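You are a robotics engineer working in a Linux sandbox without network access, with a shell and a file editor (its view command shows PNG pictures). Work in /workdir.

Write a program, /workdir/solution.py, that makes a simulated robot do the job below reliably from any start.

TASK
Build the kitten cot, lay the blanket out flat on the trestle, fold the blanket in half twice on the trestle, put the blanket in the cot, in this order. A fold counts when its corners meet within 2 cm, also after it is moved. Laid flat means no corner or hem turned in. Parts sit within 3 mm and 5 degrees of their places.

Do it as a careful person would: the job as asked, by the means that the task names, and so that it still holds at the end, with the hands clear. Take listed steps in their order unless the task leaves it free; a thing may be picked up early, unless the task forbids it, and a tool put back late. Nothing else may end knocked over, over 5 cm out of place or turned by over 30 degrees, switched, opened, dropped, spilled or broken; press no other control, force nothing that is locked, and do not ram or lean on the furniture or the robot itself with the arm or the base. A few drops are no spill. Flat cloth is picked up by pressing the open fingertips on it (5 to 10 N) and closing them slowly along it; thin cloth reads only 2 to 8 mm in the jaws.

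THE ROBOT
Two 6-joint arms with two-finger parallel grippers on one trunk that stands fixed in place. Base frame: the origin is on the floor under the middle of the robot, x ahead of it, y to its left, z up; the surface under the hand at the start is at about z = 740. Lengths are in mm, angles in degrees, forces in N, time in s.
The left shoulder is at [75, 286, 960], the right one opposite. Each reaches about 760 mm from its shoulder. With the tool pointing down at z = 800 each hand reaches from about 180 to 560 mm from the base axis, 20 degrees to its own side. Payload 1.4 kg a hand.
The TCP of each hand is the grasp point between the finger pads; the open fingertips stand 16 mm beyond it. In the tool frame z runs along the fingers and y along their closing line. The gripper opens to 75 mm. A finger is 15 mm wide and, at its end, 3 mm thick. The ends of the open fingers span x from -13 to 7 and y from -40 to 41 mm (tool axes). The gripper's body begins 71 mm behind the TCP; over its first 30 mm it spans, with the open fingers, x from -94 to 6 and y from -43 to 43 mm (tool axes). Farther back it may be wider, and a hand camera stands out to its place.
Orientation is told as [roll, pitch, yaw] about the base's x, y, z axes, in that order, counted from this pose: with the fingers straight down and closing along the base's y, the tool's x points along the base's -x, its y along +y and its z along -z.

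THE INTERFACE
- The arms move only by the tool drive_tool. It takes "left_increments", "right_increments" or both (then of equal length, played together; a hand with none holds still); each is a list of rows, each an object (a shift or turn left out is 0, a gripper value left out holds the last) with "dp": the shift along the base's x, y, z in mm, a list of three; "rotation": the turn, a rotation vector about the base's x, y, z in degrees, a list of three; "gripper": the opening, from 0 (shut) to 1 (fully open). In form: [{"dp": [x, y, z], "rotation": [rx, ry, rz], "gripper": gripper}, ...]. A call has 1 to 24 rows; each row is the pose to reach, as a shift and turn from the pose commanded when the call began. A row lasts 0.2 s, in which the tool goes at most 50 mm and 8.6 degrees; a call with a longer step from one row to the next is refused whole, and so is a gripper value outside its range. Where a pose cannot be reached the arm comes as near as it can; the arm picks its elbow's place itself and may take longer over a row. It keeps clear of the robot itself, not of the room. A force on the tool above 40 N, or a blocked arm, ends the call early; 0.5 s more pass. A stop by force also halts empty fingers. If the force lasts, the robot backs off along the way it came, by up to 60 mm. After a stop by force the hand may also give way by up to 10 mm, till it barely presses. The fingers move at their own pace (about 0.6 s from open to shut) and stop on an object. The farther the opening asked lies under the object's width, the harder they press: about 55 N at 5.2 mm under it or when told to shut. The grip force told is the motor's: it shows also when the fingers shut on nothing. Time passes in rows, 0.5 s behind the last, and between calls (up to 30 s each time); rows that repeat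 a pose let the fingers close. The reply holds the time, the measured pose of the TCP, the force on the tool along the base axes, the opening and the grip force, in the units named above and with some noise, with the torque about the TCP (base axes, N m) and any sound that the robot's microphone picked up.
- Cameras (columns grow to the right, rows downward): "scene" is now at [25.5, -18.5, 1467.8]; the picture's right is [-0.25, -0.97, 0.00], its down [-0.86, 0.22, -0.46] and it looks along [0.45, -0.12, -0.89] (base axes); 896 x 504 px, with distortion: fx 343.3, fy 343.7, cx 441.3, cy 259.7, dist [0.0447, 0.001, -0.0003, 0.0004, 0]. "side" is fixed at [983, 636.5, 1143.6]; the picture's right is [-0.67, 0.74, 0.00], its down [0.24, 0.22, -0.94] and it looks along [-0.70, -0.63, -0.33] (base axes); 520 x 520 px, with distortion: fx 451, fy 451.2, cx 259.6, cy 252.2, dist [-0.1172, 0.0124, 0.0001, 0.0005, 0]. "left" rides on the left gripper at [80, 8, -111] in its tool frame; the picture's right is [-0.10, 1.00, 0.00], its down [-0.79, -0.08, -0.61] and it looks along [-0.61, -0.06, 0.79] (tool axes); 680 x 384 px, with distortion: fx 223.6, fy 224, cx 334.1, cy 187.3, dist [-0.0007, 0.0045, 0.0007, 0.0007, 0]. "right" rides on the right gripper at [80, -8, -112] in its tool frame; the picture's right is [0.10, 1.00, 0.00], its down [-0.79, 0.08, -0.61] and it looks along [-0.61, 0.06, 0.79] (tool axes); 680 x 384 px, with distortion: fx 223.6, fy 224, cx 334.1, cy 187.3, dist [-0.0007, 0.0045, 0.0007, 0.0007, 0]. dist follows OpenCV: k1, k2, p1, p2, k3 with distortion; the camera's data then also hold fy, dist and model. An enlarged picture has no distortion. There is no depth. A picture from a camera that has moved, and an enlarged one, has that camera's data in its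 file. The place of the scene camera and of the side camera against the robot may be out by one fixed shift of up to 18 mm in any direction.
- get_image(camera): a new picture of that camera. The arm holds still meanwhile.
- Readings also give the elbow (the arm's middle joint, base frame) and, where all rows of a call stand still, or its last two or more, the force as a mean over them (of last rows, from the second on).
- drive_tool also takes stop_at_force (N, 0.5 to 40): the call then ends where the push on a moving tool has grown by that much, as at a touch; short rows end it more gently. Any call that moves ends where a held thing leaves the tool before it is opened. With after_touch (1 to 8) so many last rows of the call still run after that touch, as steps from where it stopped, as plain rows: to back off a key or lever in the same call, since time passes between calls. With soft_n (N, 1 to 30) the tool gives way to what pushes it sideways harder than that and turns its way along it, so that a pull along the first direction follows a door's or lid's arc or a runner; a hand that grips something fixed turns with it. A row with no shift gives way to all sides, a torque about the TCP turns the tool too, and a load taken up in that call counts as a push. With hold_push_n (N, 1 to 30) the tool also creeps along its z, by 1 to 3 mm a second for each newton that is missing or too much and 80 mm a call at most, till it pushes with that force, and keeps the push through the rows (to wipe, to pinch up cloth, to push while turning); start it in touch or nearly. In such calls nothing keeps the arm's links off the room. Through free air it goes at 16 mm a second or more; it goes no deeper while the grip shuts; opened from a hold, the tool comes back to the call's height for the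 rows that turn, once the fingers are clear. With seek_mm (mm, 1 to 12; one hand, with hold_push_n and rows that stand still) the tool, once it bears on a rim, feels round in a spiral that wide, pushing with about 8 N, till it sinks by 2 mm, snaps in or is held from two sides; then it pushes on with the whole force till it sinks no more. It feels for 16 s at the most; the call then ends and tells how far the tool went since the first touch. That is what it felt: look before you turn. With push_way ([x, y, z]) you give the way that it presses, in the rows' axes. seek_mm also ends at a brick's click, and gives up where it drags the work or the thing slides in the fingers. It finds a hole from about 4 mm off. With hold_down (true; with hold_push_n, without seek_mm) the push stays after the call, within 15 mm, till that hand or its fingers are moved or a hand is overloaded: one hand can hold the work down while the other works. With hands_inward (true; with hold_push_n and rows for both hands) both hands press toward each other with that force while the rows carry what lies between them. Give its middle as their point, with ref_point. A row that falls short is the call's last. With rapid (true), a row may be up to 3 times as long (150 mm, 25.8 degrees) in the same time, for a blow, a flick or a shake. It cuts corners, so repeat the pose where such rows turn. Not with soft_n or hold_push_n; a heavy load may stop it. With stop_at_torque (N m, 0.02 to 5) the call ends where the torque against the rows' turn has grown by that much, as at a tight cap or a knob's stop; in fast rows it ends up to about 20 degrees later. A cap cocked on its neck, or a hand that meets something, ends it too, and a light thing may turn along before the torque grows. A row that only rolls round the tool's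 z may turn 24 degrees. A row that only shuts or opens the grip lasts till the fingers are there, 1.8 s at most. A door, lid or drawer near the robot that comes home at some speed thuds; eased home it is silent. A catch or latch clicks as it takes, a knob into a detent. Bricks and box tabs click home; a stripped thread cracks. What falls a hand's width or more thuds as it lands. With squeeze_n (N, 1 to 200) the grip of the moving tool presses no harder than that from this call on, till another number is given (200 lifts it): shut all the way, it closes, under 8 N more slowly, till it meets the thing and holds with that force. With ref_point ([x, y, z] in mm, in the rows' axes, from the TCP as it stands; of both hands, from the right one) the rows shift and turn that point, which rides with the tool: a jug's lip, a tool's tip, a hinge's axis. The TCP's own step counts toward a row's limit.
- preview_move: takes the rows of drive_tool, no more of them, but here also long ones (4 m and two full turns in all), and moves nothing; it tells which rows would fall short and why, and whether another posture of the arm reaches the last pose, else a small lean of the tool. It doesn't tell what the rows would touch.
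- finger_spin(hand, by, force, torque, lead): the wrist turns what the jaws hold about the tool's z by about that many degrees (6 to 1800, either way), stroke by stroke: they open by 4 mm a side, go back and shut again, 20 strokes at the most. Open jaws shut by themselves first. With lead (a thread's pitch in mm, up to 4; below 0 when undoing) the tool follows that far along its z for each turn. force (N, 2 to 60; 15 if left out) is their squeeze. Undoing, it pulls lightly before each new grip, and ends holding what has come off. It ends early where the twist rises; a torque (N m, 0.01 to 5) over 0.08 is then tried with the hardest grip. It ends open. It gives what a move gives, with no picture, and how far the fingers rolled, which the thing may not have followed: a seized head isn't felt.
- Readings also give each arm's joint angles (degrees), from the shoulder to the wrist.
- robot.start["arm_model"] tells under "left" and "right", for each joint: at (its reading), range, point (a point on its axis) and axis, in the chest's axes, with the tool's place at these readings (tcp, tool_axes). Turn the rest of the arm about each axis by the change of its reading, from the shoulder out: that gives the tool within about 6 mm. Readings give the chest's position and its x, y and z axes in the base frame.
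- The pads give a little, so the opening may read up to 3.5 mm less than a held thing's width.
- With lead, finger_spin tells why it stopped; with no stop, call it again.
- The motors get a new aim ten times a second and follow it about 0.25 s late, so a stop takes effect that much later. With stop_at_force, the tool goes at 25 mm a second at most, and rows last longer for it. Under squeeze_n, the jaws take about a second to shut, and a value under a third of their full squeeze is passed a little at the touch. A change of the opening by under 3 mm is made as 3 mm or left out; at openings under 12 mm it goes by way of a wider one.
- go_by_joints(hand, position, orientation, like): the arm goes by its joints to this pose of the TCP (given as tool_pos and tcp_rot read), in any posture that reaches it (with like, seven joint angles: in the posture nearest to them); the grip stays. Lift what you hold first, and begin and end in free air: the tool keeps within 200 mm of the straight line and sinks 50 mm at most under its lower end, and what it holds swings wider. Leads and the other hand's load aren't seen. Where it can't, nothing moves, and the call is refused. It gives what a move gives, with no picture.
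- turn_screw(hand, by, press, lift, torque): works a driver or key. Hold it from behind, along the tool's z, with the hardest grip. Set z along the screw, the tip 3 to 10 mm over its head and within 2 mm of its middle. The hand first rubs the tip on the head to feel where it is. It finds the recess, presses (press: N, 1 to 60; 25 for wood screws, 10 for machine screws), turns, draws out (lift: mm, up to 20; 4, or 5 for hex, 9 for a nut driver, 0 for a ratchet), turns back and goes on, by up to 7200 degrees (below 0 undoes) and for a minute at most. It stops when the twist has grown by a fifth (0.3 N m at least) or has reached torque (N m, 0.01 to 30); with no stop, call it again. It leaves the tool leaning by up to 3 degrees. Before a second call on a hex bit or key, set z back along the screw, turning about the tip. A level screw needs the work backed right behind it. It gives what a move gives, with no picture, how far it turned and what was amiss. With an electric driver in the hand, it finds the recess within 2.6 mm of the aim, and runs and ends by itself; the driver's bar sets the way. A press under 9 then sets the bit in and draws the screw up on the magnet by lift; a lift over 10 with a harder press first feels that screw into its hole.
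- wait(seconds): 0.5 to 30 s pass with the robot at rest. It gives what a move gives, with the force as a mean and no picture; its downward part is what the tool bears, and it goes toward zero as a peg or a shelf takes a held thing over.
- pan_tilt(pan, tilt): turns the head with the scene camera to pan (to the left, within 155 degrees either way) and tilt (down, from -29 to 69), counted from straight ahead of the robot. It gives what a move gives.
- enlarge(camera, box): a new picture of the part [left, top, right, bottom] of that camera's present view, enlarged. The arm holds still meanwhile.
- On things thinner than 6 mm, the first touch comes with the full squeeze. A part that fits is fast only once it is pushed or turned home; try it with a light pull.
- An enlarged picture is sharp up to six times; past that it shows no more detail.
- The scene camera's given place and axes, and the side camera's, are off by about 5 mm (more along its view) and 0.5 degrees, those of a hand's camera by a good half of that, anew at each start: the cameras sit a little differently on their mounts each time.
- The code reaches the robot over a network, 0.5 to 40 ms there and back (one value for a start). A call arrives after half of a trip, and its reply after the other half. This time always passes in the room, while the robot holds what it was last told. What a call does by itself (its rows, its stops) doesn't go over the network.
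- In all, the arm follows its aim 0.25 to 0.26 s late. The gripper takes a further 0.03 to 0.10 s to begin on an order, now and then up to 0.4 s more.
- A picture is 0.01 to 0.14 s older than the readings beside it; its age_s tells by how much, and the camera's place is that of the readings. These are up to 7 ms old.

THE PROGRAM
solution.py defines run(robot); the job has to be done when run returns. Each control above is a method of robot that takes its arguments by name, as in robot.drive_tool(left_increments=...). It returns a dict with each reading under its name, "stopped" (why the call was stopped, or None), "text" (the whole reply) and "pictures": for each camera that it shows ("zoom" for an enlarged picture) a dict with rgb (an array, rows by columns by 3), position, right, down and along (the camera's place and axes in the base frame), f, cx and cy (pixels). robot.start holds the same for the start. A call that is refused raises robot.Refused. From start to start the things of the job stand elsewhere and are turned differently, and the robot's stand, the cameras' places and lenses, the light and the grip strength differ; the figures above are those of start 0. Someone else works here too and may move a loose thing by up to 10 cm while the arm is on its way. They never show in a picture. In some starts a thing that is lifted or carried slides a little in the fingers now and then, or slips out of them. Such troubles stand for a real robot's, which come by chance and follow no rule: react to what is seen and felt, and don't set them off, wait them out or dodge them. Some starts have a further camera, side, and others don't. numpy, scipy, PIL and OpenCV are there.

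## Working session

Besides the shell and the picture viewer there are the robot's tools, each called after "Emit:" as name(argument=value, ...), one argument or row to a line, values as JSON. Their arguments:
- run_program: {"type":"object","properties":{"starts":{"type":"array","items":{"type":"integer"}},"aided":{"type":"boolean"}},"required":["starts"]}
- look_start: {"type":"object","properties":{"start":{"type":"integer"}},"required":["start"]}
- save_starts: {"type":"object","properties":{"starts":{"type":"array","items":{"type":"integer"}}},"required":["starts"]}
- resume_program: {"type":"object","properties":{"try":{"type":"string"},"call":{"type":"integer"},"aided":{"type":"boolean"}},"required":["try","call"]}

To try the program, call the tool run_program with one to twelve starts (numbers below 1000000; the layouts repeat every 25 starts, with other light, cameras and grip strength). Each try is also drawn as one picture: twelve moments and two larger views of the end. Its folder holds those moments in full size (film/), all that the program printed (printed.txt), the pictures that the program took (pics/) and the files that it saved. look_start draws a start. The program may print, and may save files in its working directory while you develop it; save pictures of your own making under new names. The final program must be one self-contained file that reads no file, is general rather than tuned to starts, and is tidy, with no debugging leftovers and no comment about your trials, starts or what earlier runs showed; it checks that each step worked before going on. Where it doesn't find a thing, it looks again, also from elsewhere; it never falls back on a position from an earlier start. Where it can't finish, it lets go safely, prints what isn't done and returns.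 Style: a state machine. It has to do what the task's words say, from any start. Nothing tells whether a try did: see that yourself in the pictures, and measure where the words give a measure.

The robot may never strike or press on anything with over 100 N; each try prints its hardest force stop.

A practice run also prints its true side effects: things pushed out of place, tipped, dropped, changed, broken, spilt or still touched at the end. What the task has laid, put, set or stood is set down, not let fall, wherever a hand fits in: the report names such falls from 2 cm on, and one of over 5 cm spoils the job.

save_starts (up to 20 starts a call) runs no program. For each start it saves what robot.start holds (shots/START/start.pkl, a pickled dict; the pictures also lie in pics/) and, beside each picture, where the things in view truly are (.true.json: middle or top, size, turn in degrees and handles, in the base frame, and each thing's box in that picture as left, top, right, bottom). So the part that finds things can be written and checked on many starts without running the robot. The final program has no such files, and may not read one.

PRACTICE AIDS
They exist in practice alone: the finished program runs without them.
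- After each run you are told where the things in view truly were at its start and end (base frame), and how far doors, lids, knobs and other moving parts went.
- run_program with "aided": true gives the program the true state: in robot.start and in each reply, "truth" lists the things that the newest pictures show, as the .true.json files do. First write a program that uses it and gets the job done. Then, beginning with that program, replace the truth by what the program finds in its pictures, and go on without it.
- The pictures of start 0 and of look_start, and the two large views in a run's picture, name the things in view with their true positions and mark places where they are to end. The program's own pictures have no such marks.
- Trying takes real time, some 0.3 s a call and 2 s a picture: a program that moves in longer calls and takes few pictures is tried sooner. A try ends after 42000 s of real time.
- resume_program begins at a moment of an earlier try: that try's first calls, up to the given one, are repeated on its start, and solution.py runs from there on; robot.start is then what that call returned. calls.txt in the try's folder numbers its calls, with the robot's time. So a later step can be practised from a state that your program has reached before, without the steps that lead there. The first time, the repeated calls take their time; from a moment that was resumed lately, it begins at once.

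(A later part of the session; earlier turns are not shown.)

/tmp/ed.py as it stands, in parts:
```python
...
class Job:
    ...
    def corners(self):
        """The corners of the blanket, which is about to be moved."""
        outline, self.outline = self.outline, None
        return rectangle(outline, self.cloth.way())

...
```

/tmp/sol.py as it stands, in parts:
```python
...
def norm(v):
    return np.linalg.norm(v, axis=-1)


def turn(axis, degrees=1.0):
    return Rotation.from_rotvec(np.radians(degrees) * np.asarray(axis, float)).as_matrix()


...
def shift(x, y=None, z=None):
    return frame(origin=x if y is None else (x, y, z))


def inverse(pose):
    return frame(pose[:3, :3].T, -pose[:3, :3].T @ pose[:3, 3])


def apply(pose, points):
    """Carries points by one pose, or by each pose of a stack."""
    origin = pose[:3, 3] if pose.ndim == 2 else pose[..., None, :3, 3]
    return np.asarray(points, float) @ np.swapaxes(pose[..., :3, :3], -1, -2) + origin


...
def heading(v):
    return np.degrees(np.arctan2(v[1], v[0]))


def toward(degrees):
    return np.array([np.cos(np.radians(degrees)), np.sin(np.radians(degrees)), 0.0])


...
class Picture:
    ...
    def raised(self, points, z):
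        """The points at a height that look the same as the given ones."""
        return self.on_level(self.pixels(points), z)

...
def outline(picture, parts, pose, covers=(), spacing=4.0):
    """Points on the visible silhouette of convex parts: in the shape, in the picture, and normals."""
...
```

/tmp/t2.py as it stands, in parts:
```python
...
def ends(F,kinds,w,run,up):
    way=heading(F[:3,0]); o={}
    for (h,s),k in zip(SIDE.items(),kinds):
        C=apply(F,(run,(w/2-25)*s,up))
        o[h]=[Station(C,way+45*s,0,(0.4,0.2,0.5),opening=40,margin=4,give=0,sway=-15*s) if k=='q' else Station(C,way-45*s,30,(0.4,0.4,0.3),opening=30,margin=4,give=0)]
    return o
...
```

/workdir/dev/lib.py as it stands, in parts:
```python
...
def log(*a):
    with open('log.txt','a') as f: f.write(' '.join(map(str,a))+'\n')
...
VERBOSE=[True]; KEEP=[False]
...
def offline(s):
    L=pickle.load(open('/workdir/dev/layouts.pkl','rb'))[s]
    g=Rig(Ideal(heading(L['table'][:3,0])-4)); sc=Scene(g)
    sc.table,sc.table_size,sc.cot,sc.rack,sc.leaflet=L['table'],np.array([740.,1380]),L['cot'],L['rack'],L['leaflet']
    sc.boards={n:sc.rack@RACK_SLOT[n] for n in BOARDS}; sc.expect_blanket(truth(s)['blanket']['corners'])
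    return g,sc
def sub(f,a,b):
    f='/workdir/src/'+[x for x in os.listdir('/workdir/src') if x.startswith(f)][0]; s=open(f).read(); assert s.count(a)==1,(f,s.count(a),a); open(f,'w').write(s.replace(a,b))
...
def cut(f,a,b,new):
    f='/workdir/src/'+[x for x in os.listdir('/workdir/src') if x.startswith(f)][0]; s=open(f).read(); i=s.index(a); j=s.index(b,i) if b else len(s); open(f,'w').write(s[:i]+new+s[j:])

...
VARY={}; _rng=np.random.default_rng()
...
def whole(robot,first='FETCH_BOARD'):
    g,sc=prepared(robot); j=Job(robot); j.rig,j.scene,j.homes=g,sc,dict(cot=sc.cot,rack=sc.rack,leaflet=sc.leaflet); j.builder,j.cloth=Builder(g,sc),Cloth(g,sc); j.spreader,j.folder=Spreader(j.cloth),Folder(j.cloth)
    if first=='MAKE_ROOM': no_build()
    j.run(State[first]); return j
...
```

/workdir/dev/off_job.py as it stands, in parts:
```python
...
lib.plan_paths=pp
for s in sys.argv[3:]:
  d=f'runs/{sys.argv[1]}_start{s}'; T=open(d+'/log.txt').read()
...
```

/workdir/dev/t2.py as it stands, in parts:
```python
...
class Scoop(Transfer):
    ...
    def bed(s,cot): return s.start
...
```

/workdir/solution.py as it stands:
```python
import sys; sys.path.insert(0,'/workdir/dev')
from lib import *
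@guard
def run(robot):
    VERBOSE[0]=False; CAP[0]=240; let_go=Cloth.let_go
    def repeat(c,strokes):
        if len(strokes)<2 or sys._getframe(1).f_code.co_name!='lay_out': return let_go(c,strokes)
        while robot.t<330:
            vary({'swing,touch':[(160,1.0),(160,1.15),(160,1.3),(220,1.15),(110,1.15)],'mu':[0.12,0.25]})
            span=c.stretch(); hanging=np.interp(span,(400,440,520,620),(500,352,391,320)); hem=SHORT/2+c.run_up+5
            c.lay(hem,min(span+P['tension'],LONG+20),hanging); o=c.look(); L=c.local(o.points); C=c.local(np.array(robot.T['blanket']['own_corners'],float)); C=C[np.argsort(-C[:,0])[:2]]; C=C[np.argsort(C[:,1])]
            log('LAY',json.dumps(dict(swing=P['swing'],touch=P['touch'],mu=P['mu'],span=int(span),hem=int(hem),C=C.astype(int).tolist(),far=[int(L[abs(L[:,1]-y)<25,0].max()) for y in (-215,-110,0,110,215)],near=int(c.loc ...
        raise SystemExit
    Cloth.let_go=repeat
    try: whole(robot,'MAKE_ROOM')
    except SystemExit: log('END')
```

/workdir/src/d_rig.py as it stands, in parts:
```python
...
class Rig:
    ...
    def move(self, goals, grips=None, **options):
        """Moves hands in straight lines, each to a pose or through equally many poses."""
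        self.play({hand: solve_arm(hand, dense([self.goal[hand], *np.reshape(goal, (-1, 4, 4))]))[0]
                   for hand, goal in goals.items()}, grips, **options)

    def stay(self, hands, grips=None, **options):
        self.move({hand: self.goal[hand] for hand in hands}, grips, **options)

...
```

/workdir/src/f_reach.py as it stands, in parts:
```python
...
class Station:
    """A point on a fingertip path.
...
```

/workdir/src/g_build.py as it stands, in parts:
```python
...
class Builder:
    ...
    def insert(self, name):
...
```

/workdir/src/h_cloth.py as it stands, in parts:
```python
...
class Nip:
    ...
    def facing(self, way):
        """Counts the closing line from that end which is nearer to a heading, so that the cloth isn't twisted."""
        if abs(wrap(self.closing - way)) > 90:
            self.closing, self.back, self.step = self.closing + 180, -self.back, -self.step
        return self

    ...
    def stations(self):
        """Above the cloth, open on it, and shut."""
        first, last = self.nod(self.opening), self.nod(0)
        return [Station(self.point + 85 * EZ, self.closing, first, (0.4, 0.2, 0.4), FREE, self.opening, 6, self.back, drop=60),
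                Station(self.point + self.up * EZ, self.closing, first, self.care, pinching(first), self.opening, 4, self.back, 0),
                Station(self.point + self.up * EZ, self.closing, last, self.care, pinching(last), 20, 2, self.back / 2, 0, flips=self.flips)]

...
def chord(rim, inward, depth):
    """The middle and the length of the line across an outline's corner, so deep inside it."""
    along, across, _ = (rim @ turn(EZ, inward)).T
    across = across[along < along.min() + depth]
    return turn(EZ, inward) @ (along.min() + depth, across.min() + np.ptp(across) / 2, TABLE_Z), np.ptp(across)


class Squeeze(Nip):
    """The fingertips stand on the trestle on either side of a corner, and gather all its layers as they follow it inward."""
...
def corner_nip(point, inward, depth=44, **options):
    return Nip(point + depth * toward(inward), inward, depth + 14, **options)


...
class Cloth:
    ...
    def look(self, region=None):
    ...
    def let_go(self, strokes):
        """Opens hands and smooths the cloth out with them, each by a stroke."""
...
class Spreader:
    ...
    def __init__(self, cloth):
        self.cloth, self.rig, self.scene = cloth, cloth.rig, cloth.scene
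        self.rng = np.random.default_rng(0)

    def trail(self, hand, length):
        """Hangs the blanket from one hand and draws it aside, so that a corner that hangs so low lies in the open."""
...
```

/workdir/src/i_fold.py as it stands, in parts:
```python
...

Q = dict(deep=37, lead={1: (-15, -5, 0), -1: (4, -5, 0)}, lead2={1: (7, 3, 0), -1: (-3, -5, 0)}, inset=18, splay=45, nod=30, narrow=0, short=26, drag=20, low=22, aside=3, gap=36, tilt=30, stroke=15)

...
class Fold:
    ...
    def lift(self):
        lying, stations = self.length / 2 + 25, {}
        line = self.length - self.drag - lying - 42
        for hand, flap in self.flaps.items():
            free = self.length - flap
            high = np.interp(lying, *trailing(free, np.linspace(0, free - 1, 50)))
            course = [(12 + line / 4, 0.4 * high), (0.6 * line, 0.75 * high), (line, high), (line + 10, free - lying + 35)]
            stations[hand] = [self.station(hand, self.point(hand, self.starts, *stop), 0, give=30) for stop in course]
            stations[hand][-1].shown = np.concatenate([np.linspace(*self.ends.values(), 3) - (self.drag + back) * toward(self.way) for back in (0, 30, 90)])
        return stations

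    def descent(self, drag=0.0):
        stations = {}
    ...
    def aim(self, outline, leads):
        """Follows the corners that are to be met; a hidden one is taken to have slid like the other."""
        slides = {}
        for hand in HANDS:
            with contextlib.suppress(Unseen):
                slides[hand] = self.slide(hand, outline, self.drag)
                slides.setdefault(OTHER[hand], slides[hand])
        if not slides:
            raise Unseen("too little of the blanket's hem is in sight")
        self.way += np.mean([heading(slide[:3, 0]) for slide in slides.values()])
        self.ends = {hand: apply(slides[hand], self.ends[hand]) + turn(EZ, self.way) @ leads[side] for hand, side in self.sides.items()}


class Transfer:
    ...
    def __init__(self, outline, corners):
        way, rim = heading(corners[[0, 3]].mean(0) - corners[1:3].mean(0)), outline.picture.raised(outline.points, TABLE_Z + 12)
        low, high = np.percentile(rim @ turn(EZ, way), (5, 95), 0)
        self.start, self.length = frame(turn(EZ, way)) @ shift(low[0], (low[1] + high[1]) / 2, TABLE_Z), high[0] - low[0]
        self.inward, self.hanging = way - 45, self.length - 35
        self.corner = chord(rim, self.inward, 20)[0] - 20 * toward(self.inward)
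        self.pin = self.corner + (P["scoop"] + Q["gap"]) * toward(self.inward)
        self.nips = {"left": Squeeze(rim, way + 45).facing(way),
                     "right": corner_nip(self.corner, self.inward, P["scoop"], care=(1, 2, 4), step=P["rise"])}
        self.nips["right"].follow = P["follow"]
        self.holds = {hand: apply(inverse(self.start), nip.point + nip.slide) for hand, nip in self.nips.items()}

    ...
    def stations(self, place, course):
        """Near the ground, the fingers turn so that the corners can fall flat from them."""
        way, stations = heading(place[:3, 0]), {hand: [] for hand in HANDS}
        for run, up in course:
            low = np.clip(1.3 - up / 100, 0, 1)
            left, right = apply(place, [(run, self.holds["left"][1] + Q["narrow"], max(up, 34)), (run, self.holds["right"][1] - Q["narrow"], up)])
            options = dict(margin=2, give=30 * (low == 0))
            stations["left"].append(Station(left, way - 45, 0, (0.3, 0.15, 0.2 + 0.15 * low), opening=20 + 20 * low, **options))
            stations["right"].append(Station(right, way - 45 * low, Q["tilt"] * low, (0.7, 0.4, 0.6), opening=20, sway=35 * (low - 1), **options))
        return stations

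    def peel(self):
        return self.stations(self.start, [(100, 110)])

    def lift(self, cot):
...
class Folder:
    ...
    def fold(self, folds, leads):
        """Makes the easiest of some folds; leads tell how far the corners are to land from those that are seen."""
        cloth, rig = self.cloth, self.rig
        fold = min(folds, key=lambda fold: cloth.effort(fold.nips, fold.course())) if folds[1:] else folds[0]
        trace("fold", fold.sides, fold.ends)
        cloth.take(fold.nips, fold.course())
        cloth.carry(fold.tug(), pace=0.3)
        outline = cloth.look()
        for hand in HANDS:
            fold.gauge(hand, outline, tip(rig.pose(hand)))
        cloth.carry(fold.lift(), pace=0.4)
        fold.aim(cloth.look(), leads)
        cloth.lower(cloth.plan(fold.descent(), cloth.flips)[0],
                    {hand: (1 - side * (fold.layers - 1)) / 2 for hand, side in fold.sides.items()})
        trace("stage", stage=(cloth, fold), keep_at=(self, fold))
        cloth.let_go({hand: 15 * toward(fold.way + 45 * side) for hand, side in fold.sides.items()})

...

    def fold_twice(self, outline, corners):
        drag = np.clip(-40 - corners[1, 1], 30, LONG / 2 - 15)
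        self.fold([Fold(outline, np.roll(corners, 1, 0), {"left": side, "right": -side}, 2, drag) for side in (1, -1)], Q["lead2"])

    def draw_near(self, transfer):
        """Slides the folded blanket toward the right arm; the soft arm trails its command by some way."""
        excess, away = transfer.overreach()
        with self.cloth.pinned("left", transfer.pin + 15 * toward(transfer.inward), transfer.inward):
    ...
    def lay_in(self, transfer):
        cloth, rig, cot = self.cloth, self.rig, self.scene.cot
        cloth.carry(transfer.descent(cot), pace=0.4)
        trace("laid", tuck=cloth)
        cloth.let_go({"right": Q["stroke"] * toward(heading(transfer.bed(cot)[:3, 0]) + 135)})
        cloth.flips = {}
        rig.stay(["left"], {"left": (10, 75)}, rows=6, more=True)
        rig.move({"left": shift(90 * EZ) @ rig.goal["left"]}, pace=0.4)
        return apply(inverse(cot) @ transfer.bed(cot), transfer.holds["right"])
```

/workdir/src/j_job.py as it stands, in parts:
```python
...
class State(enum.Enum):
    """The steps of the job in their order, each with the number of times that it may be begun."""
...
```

```bash
cd /workdir && cat > /tmp/e.py <<'E'
import sys; sys.path.insert(0,'/workdir/dev')
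from lib import *
sub('i','lead={1: (-15, -5, 0), -1: (4, -5, 0)}, lead2={1: (7, 3, 0), -1: (-3, -5, 0)},','lead={1: (-10, -11, 0), -1: (1, -14, 0)}, lead2={1: (1, 5, 0), -1: (-8, -7, 0)}, left="edge", linset=35, ldepth=55, ltilt=30, rslant=45, together=1,')
sub('i','''        self.ends = {hand: apply(slides[hand], self.ends[hand]) + turn(EZ, self.way) @ leads[side] for hand, side in self.sides.items()}
''','''        met = {hand: apply(slides[hand], self.ends[hand]) for hand in HANDS}
        self.ends = {hand: met[hand] + turn(EZ, self.way) @ leads[side] for hand, side in self.sides.items()}
        return met
''')
sub('i','"""Follows the corners that are to be met; a hidden one is taken to have slid like the other."""','"""Follows the corners that are to be met, and gives them; a hidden one is taken to have slid like the other."""')
sub('i','        fold.aim(cloth.look(), leads)\n','        self.covered = fold.aim(cloth.look(), leads)["right"]\n')
sub('i','''        self.cloth, self.rig, self.scene = cloth, cloth.rig, cloth.scene

    def fold(''','''        self.cloth, self.rig, self.scene = cloth, cloth.rig, cloth.scene
        self.covered = None

    def fold(''')
sub('i','''    def fold_twice(self, outline, corners):
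''','''    def fold_twice(self, outline, corners):
        """Folds the left half onto the right one, aiming between the corner that was covered and the outline's."""
        axes = turn(EZ, heading(corners[1] - corners[2]))
        rim = (outline.picture.raised(outline.points, TABLE_Z + 6) - corners[1]) @ axes
        seen = corners[1] + axes @ (*rim[norm(rim) < norm(rim).min() + 30, :2].max(0) - (12, 8), 0)
        corners[1] = (seen + (self.covered if norm(self.covered - seen) < 22 else seen)) / 2 + axes @ (6, 4, 0)
''')
sub('i','''        self.inward, self.hanging = way - 45, self.length - 35
''','''        self.inward, self.hanging = way - Q["rslant"], self.length - 35
        self.slant = {"edge": 0, "corner": 45, "squeeze": 45}[Q["left"]]
        local = apply(inverse(self.start), rim)
        aside = local[local[:, 0] < 70, 1].min() + Q["linset"]
        left = (apply(self.start, (local[np.abs(local[:, 1] - aside) < 12, 0].min(), aside, 0)) if Q["left"] == "edge"
                else chord(rim, way + 45, 20)[0] - 20 * toward(way + 45))
''')
sub('i','''{"left": Squeeze(rim, way + 45).facing(way),''','''{"left": Squeeze(rim, way + 45).facing(way) if Q["left"] == "squeeze"
                     else corner_nip(left, way + self.slant, Q["ldepth"], care=(2, 1, 4), step=P["rise"]),''')
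cut('i','''            left, right = apply(place''','''        return stations

    def peel''','''            left, right = apply(place, [(run, self.holds["left"][1] + Q["narrow"], max(up, 34)), (run, self.holds["right"][1] - Q["narrow"], up)])
            options = dict(margin=2, give=30 * (low == 0))
            if Q["left"] == "squeeze":
                stations["left"].append(Station(left, way - 45, 0, (0.3, 0.15, 0.2 + 0.15 * low), opening=20 + 20 * low, **options))
            else:
                left = apply(place, (run + self.holds["left"][0] - self.holds["right"][0], self.holds["left"][1] + Q["narrow"], max(up, 28)))
                stations["left"].append(Station(left, way + self.slant * low, Q["ltilt"] * low, (0.6, 0.2, 0.4), opening=20, **options))
            stations["right"].append(Station(right, way - Q["rslant"] * low, Q["tilt"] * low, (0.7, 0.4, 0.6), opening=20, sway=35 * (low - 1) * Q["rslant"] / 45, **options))
''')
cut('i','''        cloth.let_go({"right": Q["stroke"]''','''        return apply(inverse(cot)''','''        out = heading(transfer.bed(cot)[:3, 0]) + 180
        strokes = {"left": Q["stroke"] * toward(out + transfer.slant), "right": Q["stroke"] * toward(out - Q["rslant"])}
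        if Q["left"] == "squeeze":
            cloth.let_go({"right": strokes["right"]})
            cloth.flips = {}
            rig.stay(["left"], {"left": (10, 75)}, rows=6, more=True)
            rig.move({"left": shift(90 * EZ) @ rig.goal["left"]}, pace=0.4)
        else:
            cloth.let_go(strokes)
''')
E
python3 /tmp/e.py && sed -i 's/^for s in sys.argv\[3:\]:/setq(eval(os.environ.get("SET","{}")))\nfor s in sys.argv[3:]:/' dev/off_job.py && (B=1 SET="dict(left='edge')" python3 dev/off_job.py 121 DRAW_COT_NEAR 116 118 120 > /tmp/a.txt 2>&1 & B=1 SET="dict(left='corner')" python3 dev/off_job.py 121 DRAW_COT_NEAR 116 118 120 > /tmp/b.txt 2>&1; wait; cut -c1-260 /tmp/a.txt | head -30; echo; cut -c1-260 /tmp/b.txt | head -30)
```

```text
116 DRAW_COT_NEAR 328
  over 18.397869609441386
  plan 4 0.4 ('l', 0, [397, 45, 839], [0.3, -0.5, -0.8], [0, 0, 0, 0], [68, 68, 68, 64])
  cot [ 404.3 -297.5] 0.06075790643577758 3.1465457020323435 217.09105418112927 {'left': array([  61.4, -106.5,    0. ]), 'right': array([51.7, 86.4,  0. ])} [np.float64(0.0), np.float64(0.0)]
  plan 7 35.9 ('l', 1, [467, -187, 795], [0.0, -0.8, -0.6], [0, 0, 20, 15, -15, 0, 0], [-78, -80, -69, -68, -33, -24, -34]) ('r', 0, [476, -380, 790], [0.1, 0.2, -1.0], [15, 10, 0, 0, -15, 0, 15], [21, 18, 14, 40, 84, 84, 69])
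  plan 4 0.4 ('l', 0, [388, 27, 840], [0.3, -0.5, -0.8], [0, 0, 0, 0], [70, 70, 70, 67])
  plan 3 5.4 ('r', 0, [452, -64, 743], [-0.2, 0.5, -0.8], [15, 10, 0], [21, 18, 14])
  plan 3 14.0 ('l', 1, [482, 142, 744], [-0.3, -0.7, -0.6], [0, 0, 20], [-78, -80, -69])
  plan 1 1.7 ('l', 1, [420, 148, 849], [-0.3, -0.6, -0.7], [15], [-72]) ('r', 0, [396, -42, 850], [-0.1, 0.3, -1.0], [0], [35])
  plan 4 8.4 ('l', 1, [255, -188, 1005], [0.2, -0.6, -0.8], [15, 15, 0, 0], [-66, -58, -32, -23]) ('r', 0, [265, -381, 1005], [0.3, 0.1, -1.0], [0, 15, -15, -15], [41, 57, 88, 96])
  plan 5 5.7 ('l', 1, [467, -187, 795], [0.0, -0.8, -0.6], [0, 0, 0, 0, 0], [-21, -27, -24, -27, -34]) ('r', 0, [476, -380, 790], [0.2, 0.4, -0.9], [-15, -15, 0, 0, 0], [94, 98, 91, 70, 59])
  plan 3 2.0 ('l', 1, [476, -187, 905], [0.3, -0.8, -0.6], [0, 0, 0], [-40, -40, -45]) ('r', 0, [483, -387, 900], [0.3, 0.3, -0.9], [0, 0, 0], [58, 58, 58])
118 DRAW_COT_NEAR 336
  over 60.20880940100574
  plan 4 0.4 ('l', 0, [395, 51, 840], [0.4, -0.4, -0.8], [0, 0, 0, 0], [77, 77, 77, 75])
  cot [ 403.7 -297. ] -0.0893993374374011 3.3223879778602172 221.42777173193545 {'left': array([  58.1, -103.8,    0. ]), 'right': array([53.6, 83.8,  0. ])} [np.float64(0.0), np.float64(0.0)]
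  plan 7 24.4 ('l', 1, [474, -190, 796], [0.2, -0.7, -0.6], [0, 0, 10, 15, -15, 0, 15], [-69, -68, -66, -45, -33, -24, -20]) ('r', 0, [478, -377, 790], [0.1, 0.2, -1.0], [0, 0, -10, 0, -15, 0, 15], [15, 18, 16, 52, 83, 84, 69])
  plan 4 0.5 ('l', 0, [350, 19, 840], [0.4, -0.4, -0.8], [0, 0, 0, 0], [84, 84, 84, 83])
  plan 3 3.1 ('r', 0, [428, -59, 742], [-0.4, 0.5, -0.8], [0, 0, -10], [15, 18, 18])
  plan 3 5.9 ('l', 1, [426, 142, 744], [-0.4, -0.5, -0.8], [0, 0, 10], [-65, -67, -65])
  plan 1 1.9 ('l', 1, [365, 139, 850], [-0.4, -0.4, -0.8], [0], [-69]) ('r', 0, [373, -48, 849], [-0.3, 0.3, -0.9], [-15], [35])
  plan 4 8.4 ('l', 1, [258, -189, 1009], [-0.0, -0.8, -0.6], [0, 0, 0, 0], [-64, -59, -38, -18]) ('r', 0, [262, -377, 1009], [0.2, -0.0, -1.0], [0, 0, -15, 0], [53, 52, 87, 101])
  plan 5 6.2 ('l', 1, [474, -190, 796], [0.2, -0.7, -0.6], [0, 0, 0, 0, 15], [-19, -24, -28, -31, -20]) ('r', 0, [478, -377, 790], [0.2, 0.4, -0.9], [0, 0, 0, 0, 0], [99, 104, 85, 66, 58])
  plan 3 1.7 ('l', 1, [483, -190, 906], [0.3, -0.7, -0.6], [0, 0, 0], [-27, -27, -27]) ('r', 0, [484, -384, 900], [0.3, 0.3, -0.9], [15, 0, 0], [74, 58, 57])
120 DRAW_COT_NEAR 404
  over 31.63240505100441
  plan 4 0.5 ('l', 0, [376, 76, 839], [0.4, -0.4, -0.8], [0, 0, 0, 0], [71, 71, 71, 67])
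  cot [ 449.6 -251.3] -0.031685672216603525 3.3512854012367095 208.30803250995916 {'left': array([ 50.3, -93.7,   0. ]), 'right': array([52.2, 82.7,  0. ])} [np.float64(0.0), np.float64(0.0)]
  plan 7 31.9 ('l', 1, [519, -154, 795], [0.3, -0.7, -0.6], [0, 0, 20, 15, -15, 0, 15], [-78, -77, -64, -61, -42, -35, -30]) ('r', 0, [517, -331, 790], [0.2, 0.4, -0.9], [15, 10, 10, 0, -30, -15, 0], [21, 19, 23, 42, 65, 61, 51])
  plan 4 0.5 ('l', 0, [357, 52, 840], [0.4, -0.4, -0.8], [0, 0, 0, 0], [75, 75, 75, 72])

116 DRAW_COT_NEAR 328
  over 18.397869609441386
  plan 4 0.4 ('l', 0, [397, 45, 839], [0.3, -0.5, -0.8], [0, 0, 0, 0], [68, 68, 68, 64])
  cot [ 404.3 -297.5] 0.06075790643577758 3.502647872738336 217.09105418112927 {'left': array([ 47.6, -99.4,   0. ]), 'right': array([51.7, 86.4,  0. ])} [np.float64(0.0), np.float64(0.0)]
  plan 7 25.5 ('l', 1, [480, -194, 795], [0.4, -0.7, -0.6], [0, 0, 10, 30, 0, 0, -15], [-36, -38, -32, -47, -13, -6, -8]) ('r', 0, [476, -380, 790], [0.1, 0.2, -1.0], [15, 10, 0, 0, -15, 0, 15], [21, 18, 14, 40, 84, 84, 69])
  plan 4 0.4 ('l', 0, [388, 27, 840], [0.3, -0.5, -0.8], [0, 0, 0, 0], [70, 70, 70, 67])
  plan 3 5.4 ('r', 0, [452, -64, 743], [-0.2, 0.5, -0.8], [15, 10, 0], [21, 18, 14])
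  plan 3 4.6 ('l', 1, [490, 140, 743], [-0.2, -0.6, -0.8], [0, 0, 10], [-36, -38, -32])
  plan 1 1.8 ('l', 1, [432, 139, 849], [-0.3, -0.5, -0.8], [15], [-59]) ('r', 0, [396, -42, 850], [-0.1, 0.3, -1.0], [0], [35])
  plan 4 8.5 ('l', 1, [269, -195, 1005], [0.0, -0.8, -0.6], [15, 15, 0, 0], [-65, -62, -38, -19]) ('r', 0, [265, -381, 1005], [0.2, 0.0, -1.0], [0, 15, -15, 0], [41, 57, 88, 102])
  plan 5 5.9 ('l', 1, [480, -194, 795], [0.5, -0.5, -0.6], [0, 0, 0, 0, 0], [-19, -25, -6, 7, 3]) ('r', 0, [476, -380, 790], [0.2, 0.4, -0.9], [-15, -15, 0, 0, 0], [94, 98, 91, 70, 59])
  plan 3 2.6 ('l', 1, [487, -188, 905], [0.6, -0.5, -0.6], [-15, -15, -15], [-23, -23, -23]) ('r', 0, [483, -387, 900], [0.3, 0.3, -0.9], [0, 0, 0], [58, 58, 58])
118 DRAW_COT_NEAR 336
  over 60.20880940100574
  plan 4 0.4 ('l', 0, [395, 51, 840], [0.4, -0.4, -0.8], [0, 0, 0, 0], [77, 77, 77, 75])
  cot [ 403.7 -297. ] -0.0893993374374011 3.735037776719112 221.42777173193545 {'left': array([ 45.5, -95.9,   0. ]), 'right': array([53.6, 83.8,  0. ])} [np.float64(0.0), np.float64(0.0)]
  plan 7 19.7 ('l', 1, [486, -198, 796], [0.4, -0.7, -0.6], [0, 0, 0, 15, 0, 0, -14], [-23, -26, -34, -45, -19, -7, -8]) ('r', 0, [478, -377, 790], [0.1, 0.2, -1.0], [0, 0, -10, 0, -15, 0, 15], [15, 18, 16, 52, 83, 84, 69])
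  plan 4 0.5 ('l', 0, [350, 19, 840], [0.4, -0.4, -0.8], [0, 0, 0, 0], [84, 84, 84, 83])
  plan 3 3.1 ('r', 0, [428, -59, 742], [-0.4, 0.5, -0.8], [0, 0, -10], [15, 18, 18])
  plan 3 1.8 ('l', 1, [434, 142, 743], [-0.3, -0.5, -0.8], [0, 0, 0], [-23, -26, -34])
  plan 1 2.1 ('l', 1, [378, 131, 849], [-0.3, -0.5, -0.8], [0], [-60]) ('r', 0, [373, -48, 850], [-0.3, 0.5, -0.8], [0], [49])
  plan 4 8.1 ('l', 1, [271, -197, 1009], [-0.0, -0.8, -0.6], [0, 0, 0, 0], [-64, -59, -39, -19]) ('r', 0, [262, -377, 1009], [0.2, -0.0, -1.0], [0, 0, -15, 0], [53, 52, 87, 101])
  plan 5 5.8 ('l', 1, [486, -198, 796], [0.5, -0.5, -0.6], [0, 0, 0, 0, 0], [-19, -25, -7, 6, 3]) ('r', 0, [478, -377, 790], [0.2, 0.4, -0.9], [0, 0, 0, 0, 0], [99, 104, 85, 66, 58])
  plan 3 2.3 ('l', 1, [493, -191, 906], [0.5, -0.6, -0.6], [-15, -15, -14], [-16, -16, -15]) ('r', 0, [484, -384, 900], [0.3, 0.3, -0.9], [15, 0, 0], [74, 58, 57])
120 DRAW_COT_NEAR 404
  over 31.63240505100441
  plan 4 0.5 ('l', 0, [376, 76, 839], [0.4, -0.4, -0.8], [0, 0, 0, 0], [71, 71, 71, 67])
  cot [ 449.6 -251.3] -0.031685672216603525 3.581280568697997 208.30803250995916 {'left': array([ 36.1, -88.9,   0. ]), 'right': array([52.2, 82.7,  0. ])} [np.float64(0.0), np.float64(0.0)]
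  plan 7 23.0 ('l', 1, [533, -159, 795], [0.5, -0.5, -0.6], [0, 0, 0, 30, 0, 0, 0], [-32, -34, -40, -41, -26, -10, 0]) ('r', 0, [517, -331, 790], [0.2, 0.4, -0.9], [15, 10, 10, 0, -30, -15, 0], [21, 19, 23, 42, 65, 61, 51])
  plan 4 0.5 ('l', 0, [357, 52, 840], [0.4, -0.4, -0.8], [0, 0, 0, 0], [75, 75, 75, 72])
```

```bash
cd /workdir && cat > dev/sol_loop.py <<'E'
import sys; sys.path.insert(0,'/workdir/dev')
from lib import *
@guard
def run(robot):
    VERBOSE[0]=False; CAP[0]=620; VARY.update(TUCK_IN={'left':['edge','corner']})
    Job.tidy_up=lambda j:State.INSPECT
    whole(robot,'MAKE_ROOM'); log('END')
E
cp dev/sol_loop.py solution.py
```

```text
(no output)
```

Emit:
run_program(
  starts=[0,1,2,5,7,9,10,11,12,13,14,24],
  aided=true,
)

```text
start 0: the program ran to its end; ended at 699 s after 351 calls; force stops 0; side effects: none; picture: runs/123_start0/film.png
truly, at the start (base frame, mm): headboard middle [354.0, 291.0, 820.0], turned 15.0 degrees; footboard middle [367.0, 243.0, 781.0], turned 15.0 degrees; blanket middle [349.0, -56.0, 763.0], its own corners [[323.0, 18.0, 747.0], [434.0, 46.0, 752.0], [327.0, -59.0, 794.0], [191.0, -143.0, 743.0]], 22% lying open; trestle top [530.0, 0.0, 740.0], turned -90.0 degrees; cot top [385.0, -420.0, 768.0], turned -90.0 degrees; board rack middle [361.0, 267.0, 753.0], turned 15.0 degrees; kitten cot middle [385.0, -420.0, 782.0], turned -90.0 degrees
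truly, at the end (base frame, mm): headboard middle [358.0, 419.0, 820.0], turned -1.0 degrees; footboard middle [358.0, 368.0, 781.0], turned -1.0 degrees; blanket middle [408.0, -41.0, 744.0], its own corners [[252.0, 236.0, 763.0], [629.0, 180.0, 743.0], [552.0, -326.0, 750.0], [293.0, -162.0, 749.0]], 91% lying open; trestle top [530.0, 0.0, 740.0], turned -90.0 degrees; cot top [377.0, -477.0, 768.0], turned -91.0 degrees; board rack middle [358.0, 393.0, 753.0], turned -1.0 degrees; kitten cot middle [377.0, -477.0, 782.0], turned -91.0 degrees

start 1: the program ran to its end; ended at 814 s after 461 calls; force stops 0; side effects: none; picture: runs/123_start1/film.png
truly, at the start (base frame, mm): headboard middle [470.0, 336.0, 820.0], turned 25.0 degrees; footboard middle [492.0, 290.0, 781.0], turned 25.0 degrees; blanket middle [458.0, -65.0, 763.0], its own corners [[430.0, 16.0, 743.0], [577.0, 16.0, 752.0], [407.0, -172.0, 749.0], [282.0, -104.0, 743.0]], 25% lying open; trestle top [580.0, -50.0, 740.0], turned -90.0 degrees; cot top [435.0, -470.0, 768.0], turned -90.0 degrees; board rack middle [481.0, 313.0, 753.0], turned 25.0 degrees; kitten cot middle [435.0, -470.0, 782.0], turned -90.0 degrees
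truly, at the end (base frame, mm): headboard middle [469.0, 445.0, 820.0], turned 25.0 degrees; footboard middle [491.0, 400.0, 781.0], turned 25.0 degrees; blanket middle [445.0, -478.0, 780.0], its own corners [[544.0, -598.0, 775.0], [558.0, -579.0, 774.0], [542.0, -587.0, 792.0], [555.0, -596.0, 786.0]], 26% lying open; trestle top [580.0, -50.0, 740.0], turned -90.0 degrees; cot top [438.0, -477.0, 768.0], turned -91.0 degrees; kitten cot middle [438.0, -477.0, 782.0], turned -91.0 degrees; cot leaflet middle [790.0, -8.0, 873.0], turned -89.0 degrees; board rack middle [480.0, 422.0, 753.0], turned 25.0 degrees

start 2: the program ran to its end; ended at 848 s after 470 calls; force stops 0; side effects: none; picture: runs/123_start2/film.png
truly, at the start (base frame, mm): headboard middle [417.0, 280.0, 820.0], turned 17.0 degrees; footboard middle [431.0, 232.0, 781.0], turned 17.0 degrees; blanket middle [506.0, -104.0, 765.0], its own corners [[486.0, -22.0, 744.0], [596.0, -6.0, 753.0], [450.0, -110.0, 793.0], [344.0, -177.0, 743.0]], 21% lying open; trestle top [630.0, -100.0, 740.0], turned -90.0 degrees; cot top [485.0, -520.0, 768.0], turned -90.0 degrees; board rack middle [424.0, 256.0, 753.0], turned 17.0 degrees
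truly, at the end (base frame, mm): headboard middle [421.0, 422.0, 820.0], turned 1.0 degrees; footboard middle [422.0, 373.0, 781.0], turned 1.0 degrees; blanket middle [508.0, -520.0, 780.0], its own corners [[606.0, -635.0, 771.0], [595.0, -651.0, 775.0], [601.0, -640.0, 790.0], [599.0, -630.0, 794.0]], 26% lying open; trestle top [630.0, -100.0, 740.0], turned -90.0 degrees; cot top [496.0, -523.0, 768.0], turned -88.0 degrees; kitten cot middle [496.0, -523.0, 782.0], turned -88.0 degrees; board rack middle [421.0, 398.0, 753.0], turned 1.0 degrees; cot leaflet middle [838.0, 120.0, 873.0], turned -78.0 degrees

start 5: the program ran to its end; ended at 660 s after 374 calls; force stops 0; side effects: none; picture: runs/123_start5/film.png
truly, at the start (base frame, mm): headboard middle [437.0, 333.0, 820.0], turned 25.0 degrees; footboard middle [459.0, 287.0, 781.0], turned 25.0 degrees; blanket middle [459.0, 56.0, 764.0], its own corners [[414.0, 122.0, 743.0], [558.0, 147.0, 755.0], [442.0, 23.0, 809.0], [294.0, -7.0, 743.0]], 24% lying open; trestle top [580.0, 50.0, 740.0], turned -90.0 degrees; cot top [435.0, -370.0, 768.0], turned -90.0 degrees; board rack middle [448.0, 310.0, 753.0], turned 25.0 degrees; kitten cot middle [435.0, -370.0, 782.0], turned -90.0 degrees
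truly, at the end (base frame, mm): headboard middle [439.0, 455.0, 820.0], turned 25.0 degrees; footboard middle [461.0, 410.0, 781.0], turned 25.0 degrees; blanket middle [421.0, -455.0, 782.0], its own corners [[531.0, -584.0, 771.0], [514.0, -597.0, 780.0], [378.0, -484.0, 781.0], [491.0, -570.0, 785.0]], 27% lying open; trestle top [580.0, 50.0, 740.0], turned -90.0 degrees; cot top [424.0, -470.0, 768.0], turned -90.0 degrees; kitten cot middle [424.0, -470.0, 782.0], turned -90.0 degrees; cot leaflet middle [831.0, 234.0, 873.0], turned -95.0 degrees; board rack middle [450.0, 432.0, 753.0], turned 25.0 degrees

start 7: the program ran to its end; ended at 672 s after 346 calls; force stops 0; side effects: none; picture: runs/123_start7/film.png
truly, at the start (base frame, mm): headboard middle [397.0, 224.0, 820.0], turned -14.0 degrees; footboard middle [384.0, 175.0, 781.0], turned -14.0 degrees; blanket middle [460.0, -151.0, 763.0], its own corners [[419.0, -65.0, 760.0], [515.0, -27.0, 756.0], [447.0, -177.0, 804.0], [308.0, -254.0, 743.0]], 24% lying open; trestle top [580.0, -150.0, 740.0], turned -90.0 degrees; cot top [435.0, -570.0, 768.0], turned -90.0 degrees; board rack middle [391.0, 199.0, 753.0], turned -14.0 degrees; kitten cot middle [435.0, -570.0, 782.0], turned -90.0 degrees
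truly, at the end (base frame, mm): headboard middle [389.0, 438.0, 820.0], turned -14.0 degrees; footboard middle [377.0, 389.0, 781.0], turned -14.0 degrees; blanket middle [478.0, -23.0, 743.0], its own corners [[668.0, 239.0, 743.0], [280.0, 225.0, 751.0], [284.0, -282.0, 749.0], [650.0, -260.0, 743.0]], 99% lying open; trestle top [580.0, -150.0, 740.0], turned -90.0 degrees; cot top [426.0, -577.0, 768.0], turned -89.0 degrees; board rack middle [383.0, 413.0, 753.0], turned -14.0 degrees; kitten cot middle [426.0, -577.0, 782.0], turned -89.0 degrees

start 9: the program ran to its end; ended at 643 s after 332 calls; force stops 0; side effects: none; picture: runs/123_start9/film.png
truly, at the start (base frame, mm): headboard middle [361.0, 245.0, 820.0], turned 12.0 degrees; footboard middle [371.0, 196.0, 781.0], turned 12.0 degrees; blanket middle [426.0, -223.0, 765.0], its own corners [[401.0, -138.0, 743.0], [542.0, -142.0, 745.0], [389.0, -215.0, 781.0], [243.0, -272.0, 744.0]], 22% lying open; trestle top [580.0, -150.0, 740.0], turned -90.0 degrees; cot top [435.0, -570.0, 768.0], turned -90.0 degrees; board rack middle [366.0, 221.0, 753.0], turned 12.0 degrees; kitten cot middle [435.0, -570.0, 782.0], turned -90.0 degrees
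truly, at the end (base frame, mm): headboard middle [365.0, 424.0, 820.0], turned 12.0 degrees; footboard middle [375.0, 376.0, 781.0], turned 12.0 degrees; blanket middle [443.0, -37.0, 744.0], its own corners [[256.0, -293.0, 754.0], [649.0, -286.0, 751.0], [574.0, 219.0, 743.0], [230.0, 205.0, 743.0]], 97% lying open; trestle top [580.0, -150.0, 740.0], turned -90.0 degrees; cot top [431.0, -564.0, 768.0], turned -92.0 degrees; board rack middle [370.0, 400.0, 753.0], turned 12.0 degrees; kitten cot middle [431.0, -564.0, 782.0], turned -92.0 degrees

start 10: the program ran to its end; ended at 653 s after 334 calls; force stops 0; side effects: none; picture: runs/123_start10/film.png
truly, at the start (base frame, mm): headboard middle [463.0, 463.0, 820.0], turned -6.0 degrees; footboard middle [457.0, 413.0, 781.0], turned -6.0 degrees; blanket middle [383.0, -77.0, 764.0], its own corners [[328.0, -23.0, 744.0], [468.0, 27.0, 755.0], [359.0, -96.0, 789.0], [228.0, -168.0, 743.0]], 23% lying open; trestle top [530.0, 0.0, 740.0], turned -90.0 degrees; cot top [385.0, -420.0, 768.0], turned -90.0 degrees; board rack middle [460.0, 438.0, 753.0], turned -6.0 degrees; kitten cot middle [385.0, -420.0, 782.0], turned -90.0 degrees
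truly, at the end (base frame, mm): headboard middle [463.0, 463.0, 820.0], turned -6.0 degrees; footboard middle [457.0, 413.0, 781.0], turned -6.0 degrees; blanket middle [416.0, -77.0, 744.0], its own corners [[271.0, 189.0, 763.0], [591.0, 158.0, 743.0], [599.0, -342.0, 743.0], [290.0, -326.0, 754.0]], 91% lying open; trestle top [530.0, 0.0, 740.0], turned -90.0 degrees; cot top [383.0, -522.0, 768.0], turned -91.0 degrees; kitten cot middle [383.0, -522.0, 782.0], turned -91.0 degrees; board rack middle [460.0, 438.0, 753.0], turned -6.0 degrees

start 11: the program ran to its end; ended at 626 s after 326 calls; force stops 0; side effects: none; picture: runs/123_start11/film.png
truly, at the start (base frame, mm): headboard middle [535.0, 256.0, 820.0], turned 7.0 degrees; footboard middle [541.0, 207.0, 781.0], turned 7.0 degrees; blanket middle [450.0, -88.0, 767.0], its own corners [[430.0, -6.0, 743.0], [568.0, -9.0, 749.0], [424.0, -54.0, 805.0], [267.0, -115.0, 743.0]], 20% lying open; trestle top [630.0, -100.0, 740.0], turned -90.0 degrees; cot top [485.0, -520.0, 768.0], turned -90.0 degrees; board rack middle [538.0, 232.0, 753.0], turned 7.0 degrees
truly, at the end (base frame, mm): headboard middle [539.0, 422.0, 820.0], turned 7.0 degrees; footboard middle [545.0, 373.0, 781.0], turned 7.0 degrees; blanket middle [427.0, -39.0, 744.0], its own corners [[279.0, 242.0, 743.0], [660.0, 173.0, 751.0], [534.0, -326.0, 743.0], [323.0, -259.0, 752.0]], 85% lying open; trestle top [630.0, -100.0, 740.0], turned -90.0 degrees; cot top [487.0, -519.0, 768.0], turned -89.0 degrees; kitten cot middle [487.0, -519.0, 782.0], turned -89.0 degrees; board rack middle [542.0, 397.0, 753.0], turned 7.0 degrees

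start 12: the program ran to its end; ended at 763 s after 394 calls; force stops 1, the hardest at 62 N; side effects: none; picture: runs/123_start12/film.png
truly, at the start (base frame, mm): headboard middle [432.0, 232.0, 820.0], turned 12.0 degrees; footboard middle [443.0, 183.0, 781.0], turned 12.0 degrees; blanket middle [467.0, -175.0, 764.0], its own corners [[423.0, -102.0, 755.0], [554.0, -69.0, 751.0], [430.0, -196.0, 776.0], [301.0, -252.0, 743.0]], 22% lying open; trestle top [630.0, -100.0, 740.0], turned -90.0 degrees; cot top [485.0, -520.0, 768.0], turned -90.0 degrees; board rack middle [437.0, 207.0, 753.0], turned 12.0 degrees; kitten cot middle [485.0, -520.0, 782.0], turned -90.0 degrees
truly, at the end (base frame, mm): headboard middle [431.0, 425.0, 820.0], turned 12.0 degrees; footboard middle [442.0, 377.0, 781.0], turned 12.0 degrees; blanket middle [350.0, -63.0, 757.0], its own corners [[587.0, -215.0, 745.0], [341.0, -222.0, 749.0], [223.0, 210.0, 736.0], [430.0, -56.0, 747.0]], 30% lying open; trestle top [630.0, -100.0, 740.0], turned -90.0 degrees; cot top [483.0, -528.0, 768.0], turned -91.0 degrees; board rack middle [436.0, 401.0, 753.0], turned 12.0 degrees; kitten cot middle [483.0, -528.0, 782.0], turned -91.0 degrees; cot leaflet middle [805.0, 35.0, 873.0], turned -85.0 degrees

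start 13: the program ran to its end; ended at 832 s after 443 calls; force stops 0; side effects: none; picture: runs/123_start13/film.png
truly, at the start (base frame, mm): headboard middle [379.0, 435.0, 820.0], turned 20.0 degrees; footboard middle [396.0, 388.0, 781.0], turned 20.0 degrees; blanket middle [426.0, 14.0, 764.0], its own corners [[366.0, 67.0, 743.0], [500.0, 126.0, 754.0], [414.0, -8.0, 799.0], [269.0, -83.0, 743.0]], 23% lying open; trestle top [580.0, 50.0, 740.0], turned -90.0 degrees; cot top [435.0, -370.0, 768.0], turned -90.0 degrees; board rack middle [387.0, 411.0, 753.0], turned 20.0 degrees; kitten cot middle [435.0, -370.0, 782.0], turned -90.0 degrees
truly, at the end (base frame, mm): headboard middle [379.0, 435.0, 820.0], turned 20.0 degrees; footboard middle [396.0, 388.0, 781.0], turned 20.0 degrees; blanket middle [421.0, -262.0, 780.0], its own corners [[525.0, -379.0, 771.0], [501.0, -395.0, 788.0], [503.0, -387.0, 791.0], [500.0, -379.0, 794.0]], 27% lying open; trestle top [580.0, 50.0, 740.0], turned -90.0 degrees; cot top [414.0, -259.0, 768.0], turned -93.0 degrees; kitten cot middle [414.0, -259.0, 782.0], turned -93.0 degrees; cot leaflet middle [790.0, 19.0, 873.0], turned -87.0 degrees

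start 14: the program ran to its end; ended at 824 s after 437 calls; force stops 0; side effects: none; picture: runs/123_start14/film.png
truly, at the start (base frame, mm): headboard middle [433.0, 381.0, 820.0], turned 6.0 degrees; footboard middle [438.0, 331.0, 781.0], turned 6.0 degrees; blanket middle [411.0, -113.0, 765.0], its own corners [[376.0, -31.0, 760.0], [502.0, -15.0, 758.0], [389.0, -144.0, 819.0], [246.0, -182.0, 743.0]], 23% lying open; trestle top [580.0, -50.0, 740.0], turned -90.0 degrees; cot top [435.0, -470.0, 768.0], turned -90.0 degrees; board rack middle [435.0, 356.0, 753.0], turned 6.0 degrees; kitten cot middle [435.0, -470.0, 782.0], turned -90.0 degrees
truly, at the end (base frame, mm): headboard middle [433.0, 381.0, 820.0], turned 6.0 degrees; footboard middle [438.0, 331.0, 781.0], turned 6.0 degrees; blanket middle [463.0, -558.0, 780.0], its own corners [[539.0, -691.0, 776.0], [543.0, -683.0, 771.0], [538.0, -672.0, 794.0], [547.0, -690.0, 782.0]], 25% lying open; trestle top [580.0, -50.0, 740.0], turned -90.0 degrees; cot top [459.0, -561.0, 768.0], turned -92.0 degrees; kitten cot middle [459.0, -561.0, 782.0], turned -92.0 degrees; cot leaflet middle [755.0, 55.0, 873.0], turned -82.0 degrees; board rack middle [435.0, 356.0, 753.0], turned 6.0 degrees

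start 24: the program ran to its end; ended at 657 s after 327 calls; force stops 0; side effects: none; picture: runs/123_start24/film.png
truly, at the start (base frame, mm): headboard middle [373.0, 252.0, 820.0], turned -11.0 degrees; footboard middle [363.0, 203.0, 781.0], turned -11.0 degrees; blanket middle [362.0, -143.0, 764.0], its own corners [[302.0, -91.0, 744.0], [434.0, -32.0, 754.0], [351.0, -159.0, 811.0], [207.0, -238.0, 743.0]], 22% lying open; trestle top [530.0, -100.0, 740.0], turned -90.0 degrees; cot top [385.0, -520.0, 768.0], turned -90.0 degrees; board rack middle [368.0, 227.0, 753.0], turned -11.0 degrees; kitten cot middle [385.0, -520.0, 782.0], turned -90.0 degrees
truly, at the end (base frame, mm): headboard middle [373.0, 252.0, 820.0], turned -11.0 degrees; footboard middle [363.0, 203.0, 781.0], turned -11.0 degrees; blanket middle [402.0, -159.0, 743.0], its own corners [[604.0, -415.0, 743.0], [212.0, -414.0, 752.0], [200.0, 91.0, 752.0], [584.0, 99.0, 743.0]], 98% lying open; trestle top [530.0, -100.0, 740.0], turned -90.0 degrees; cot top [386.0, -621.0, 768.0], turned -90.0 degrees; board rack middle [368.0, 227.0, 753.0], turned -11.0 degrees; kitten cot middle [386.0, -621.0, 782.0], turned -90.0 degrees
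```

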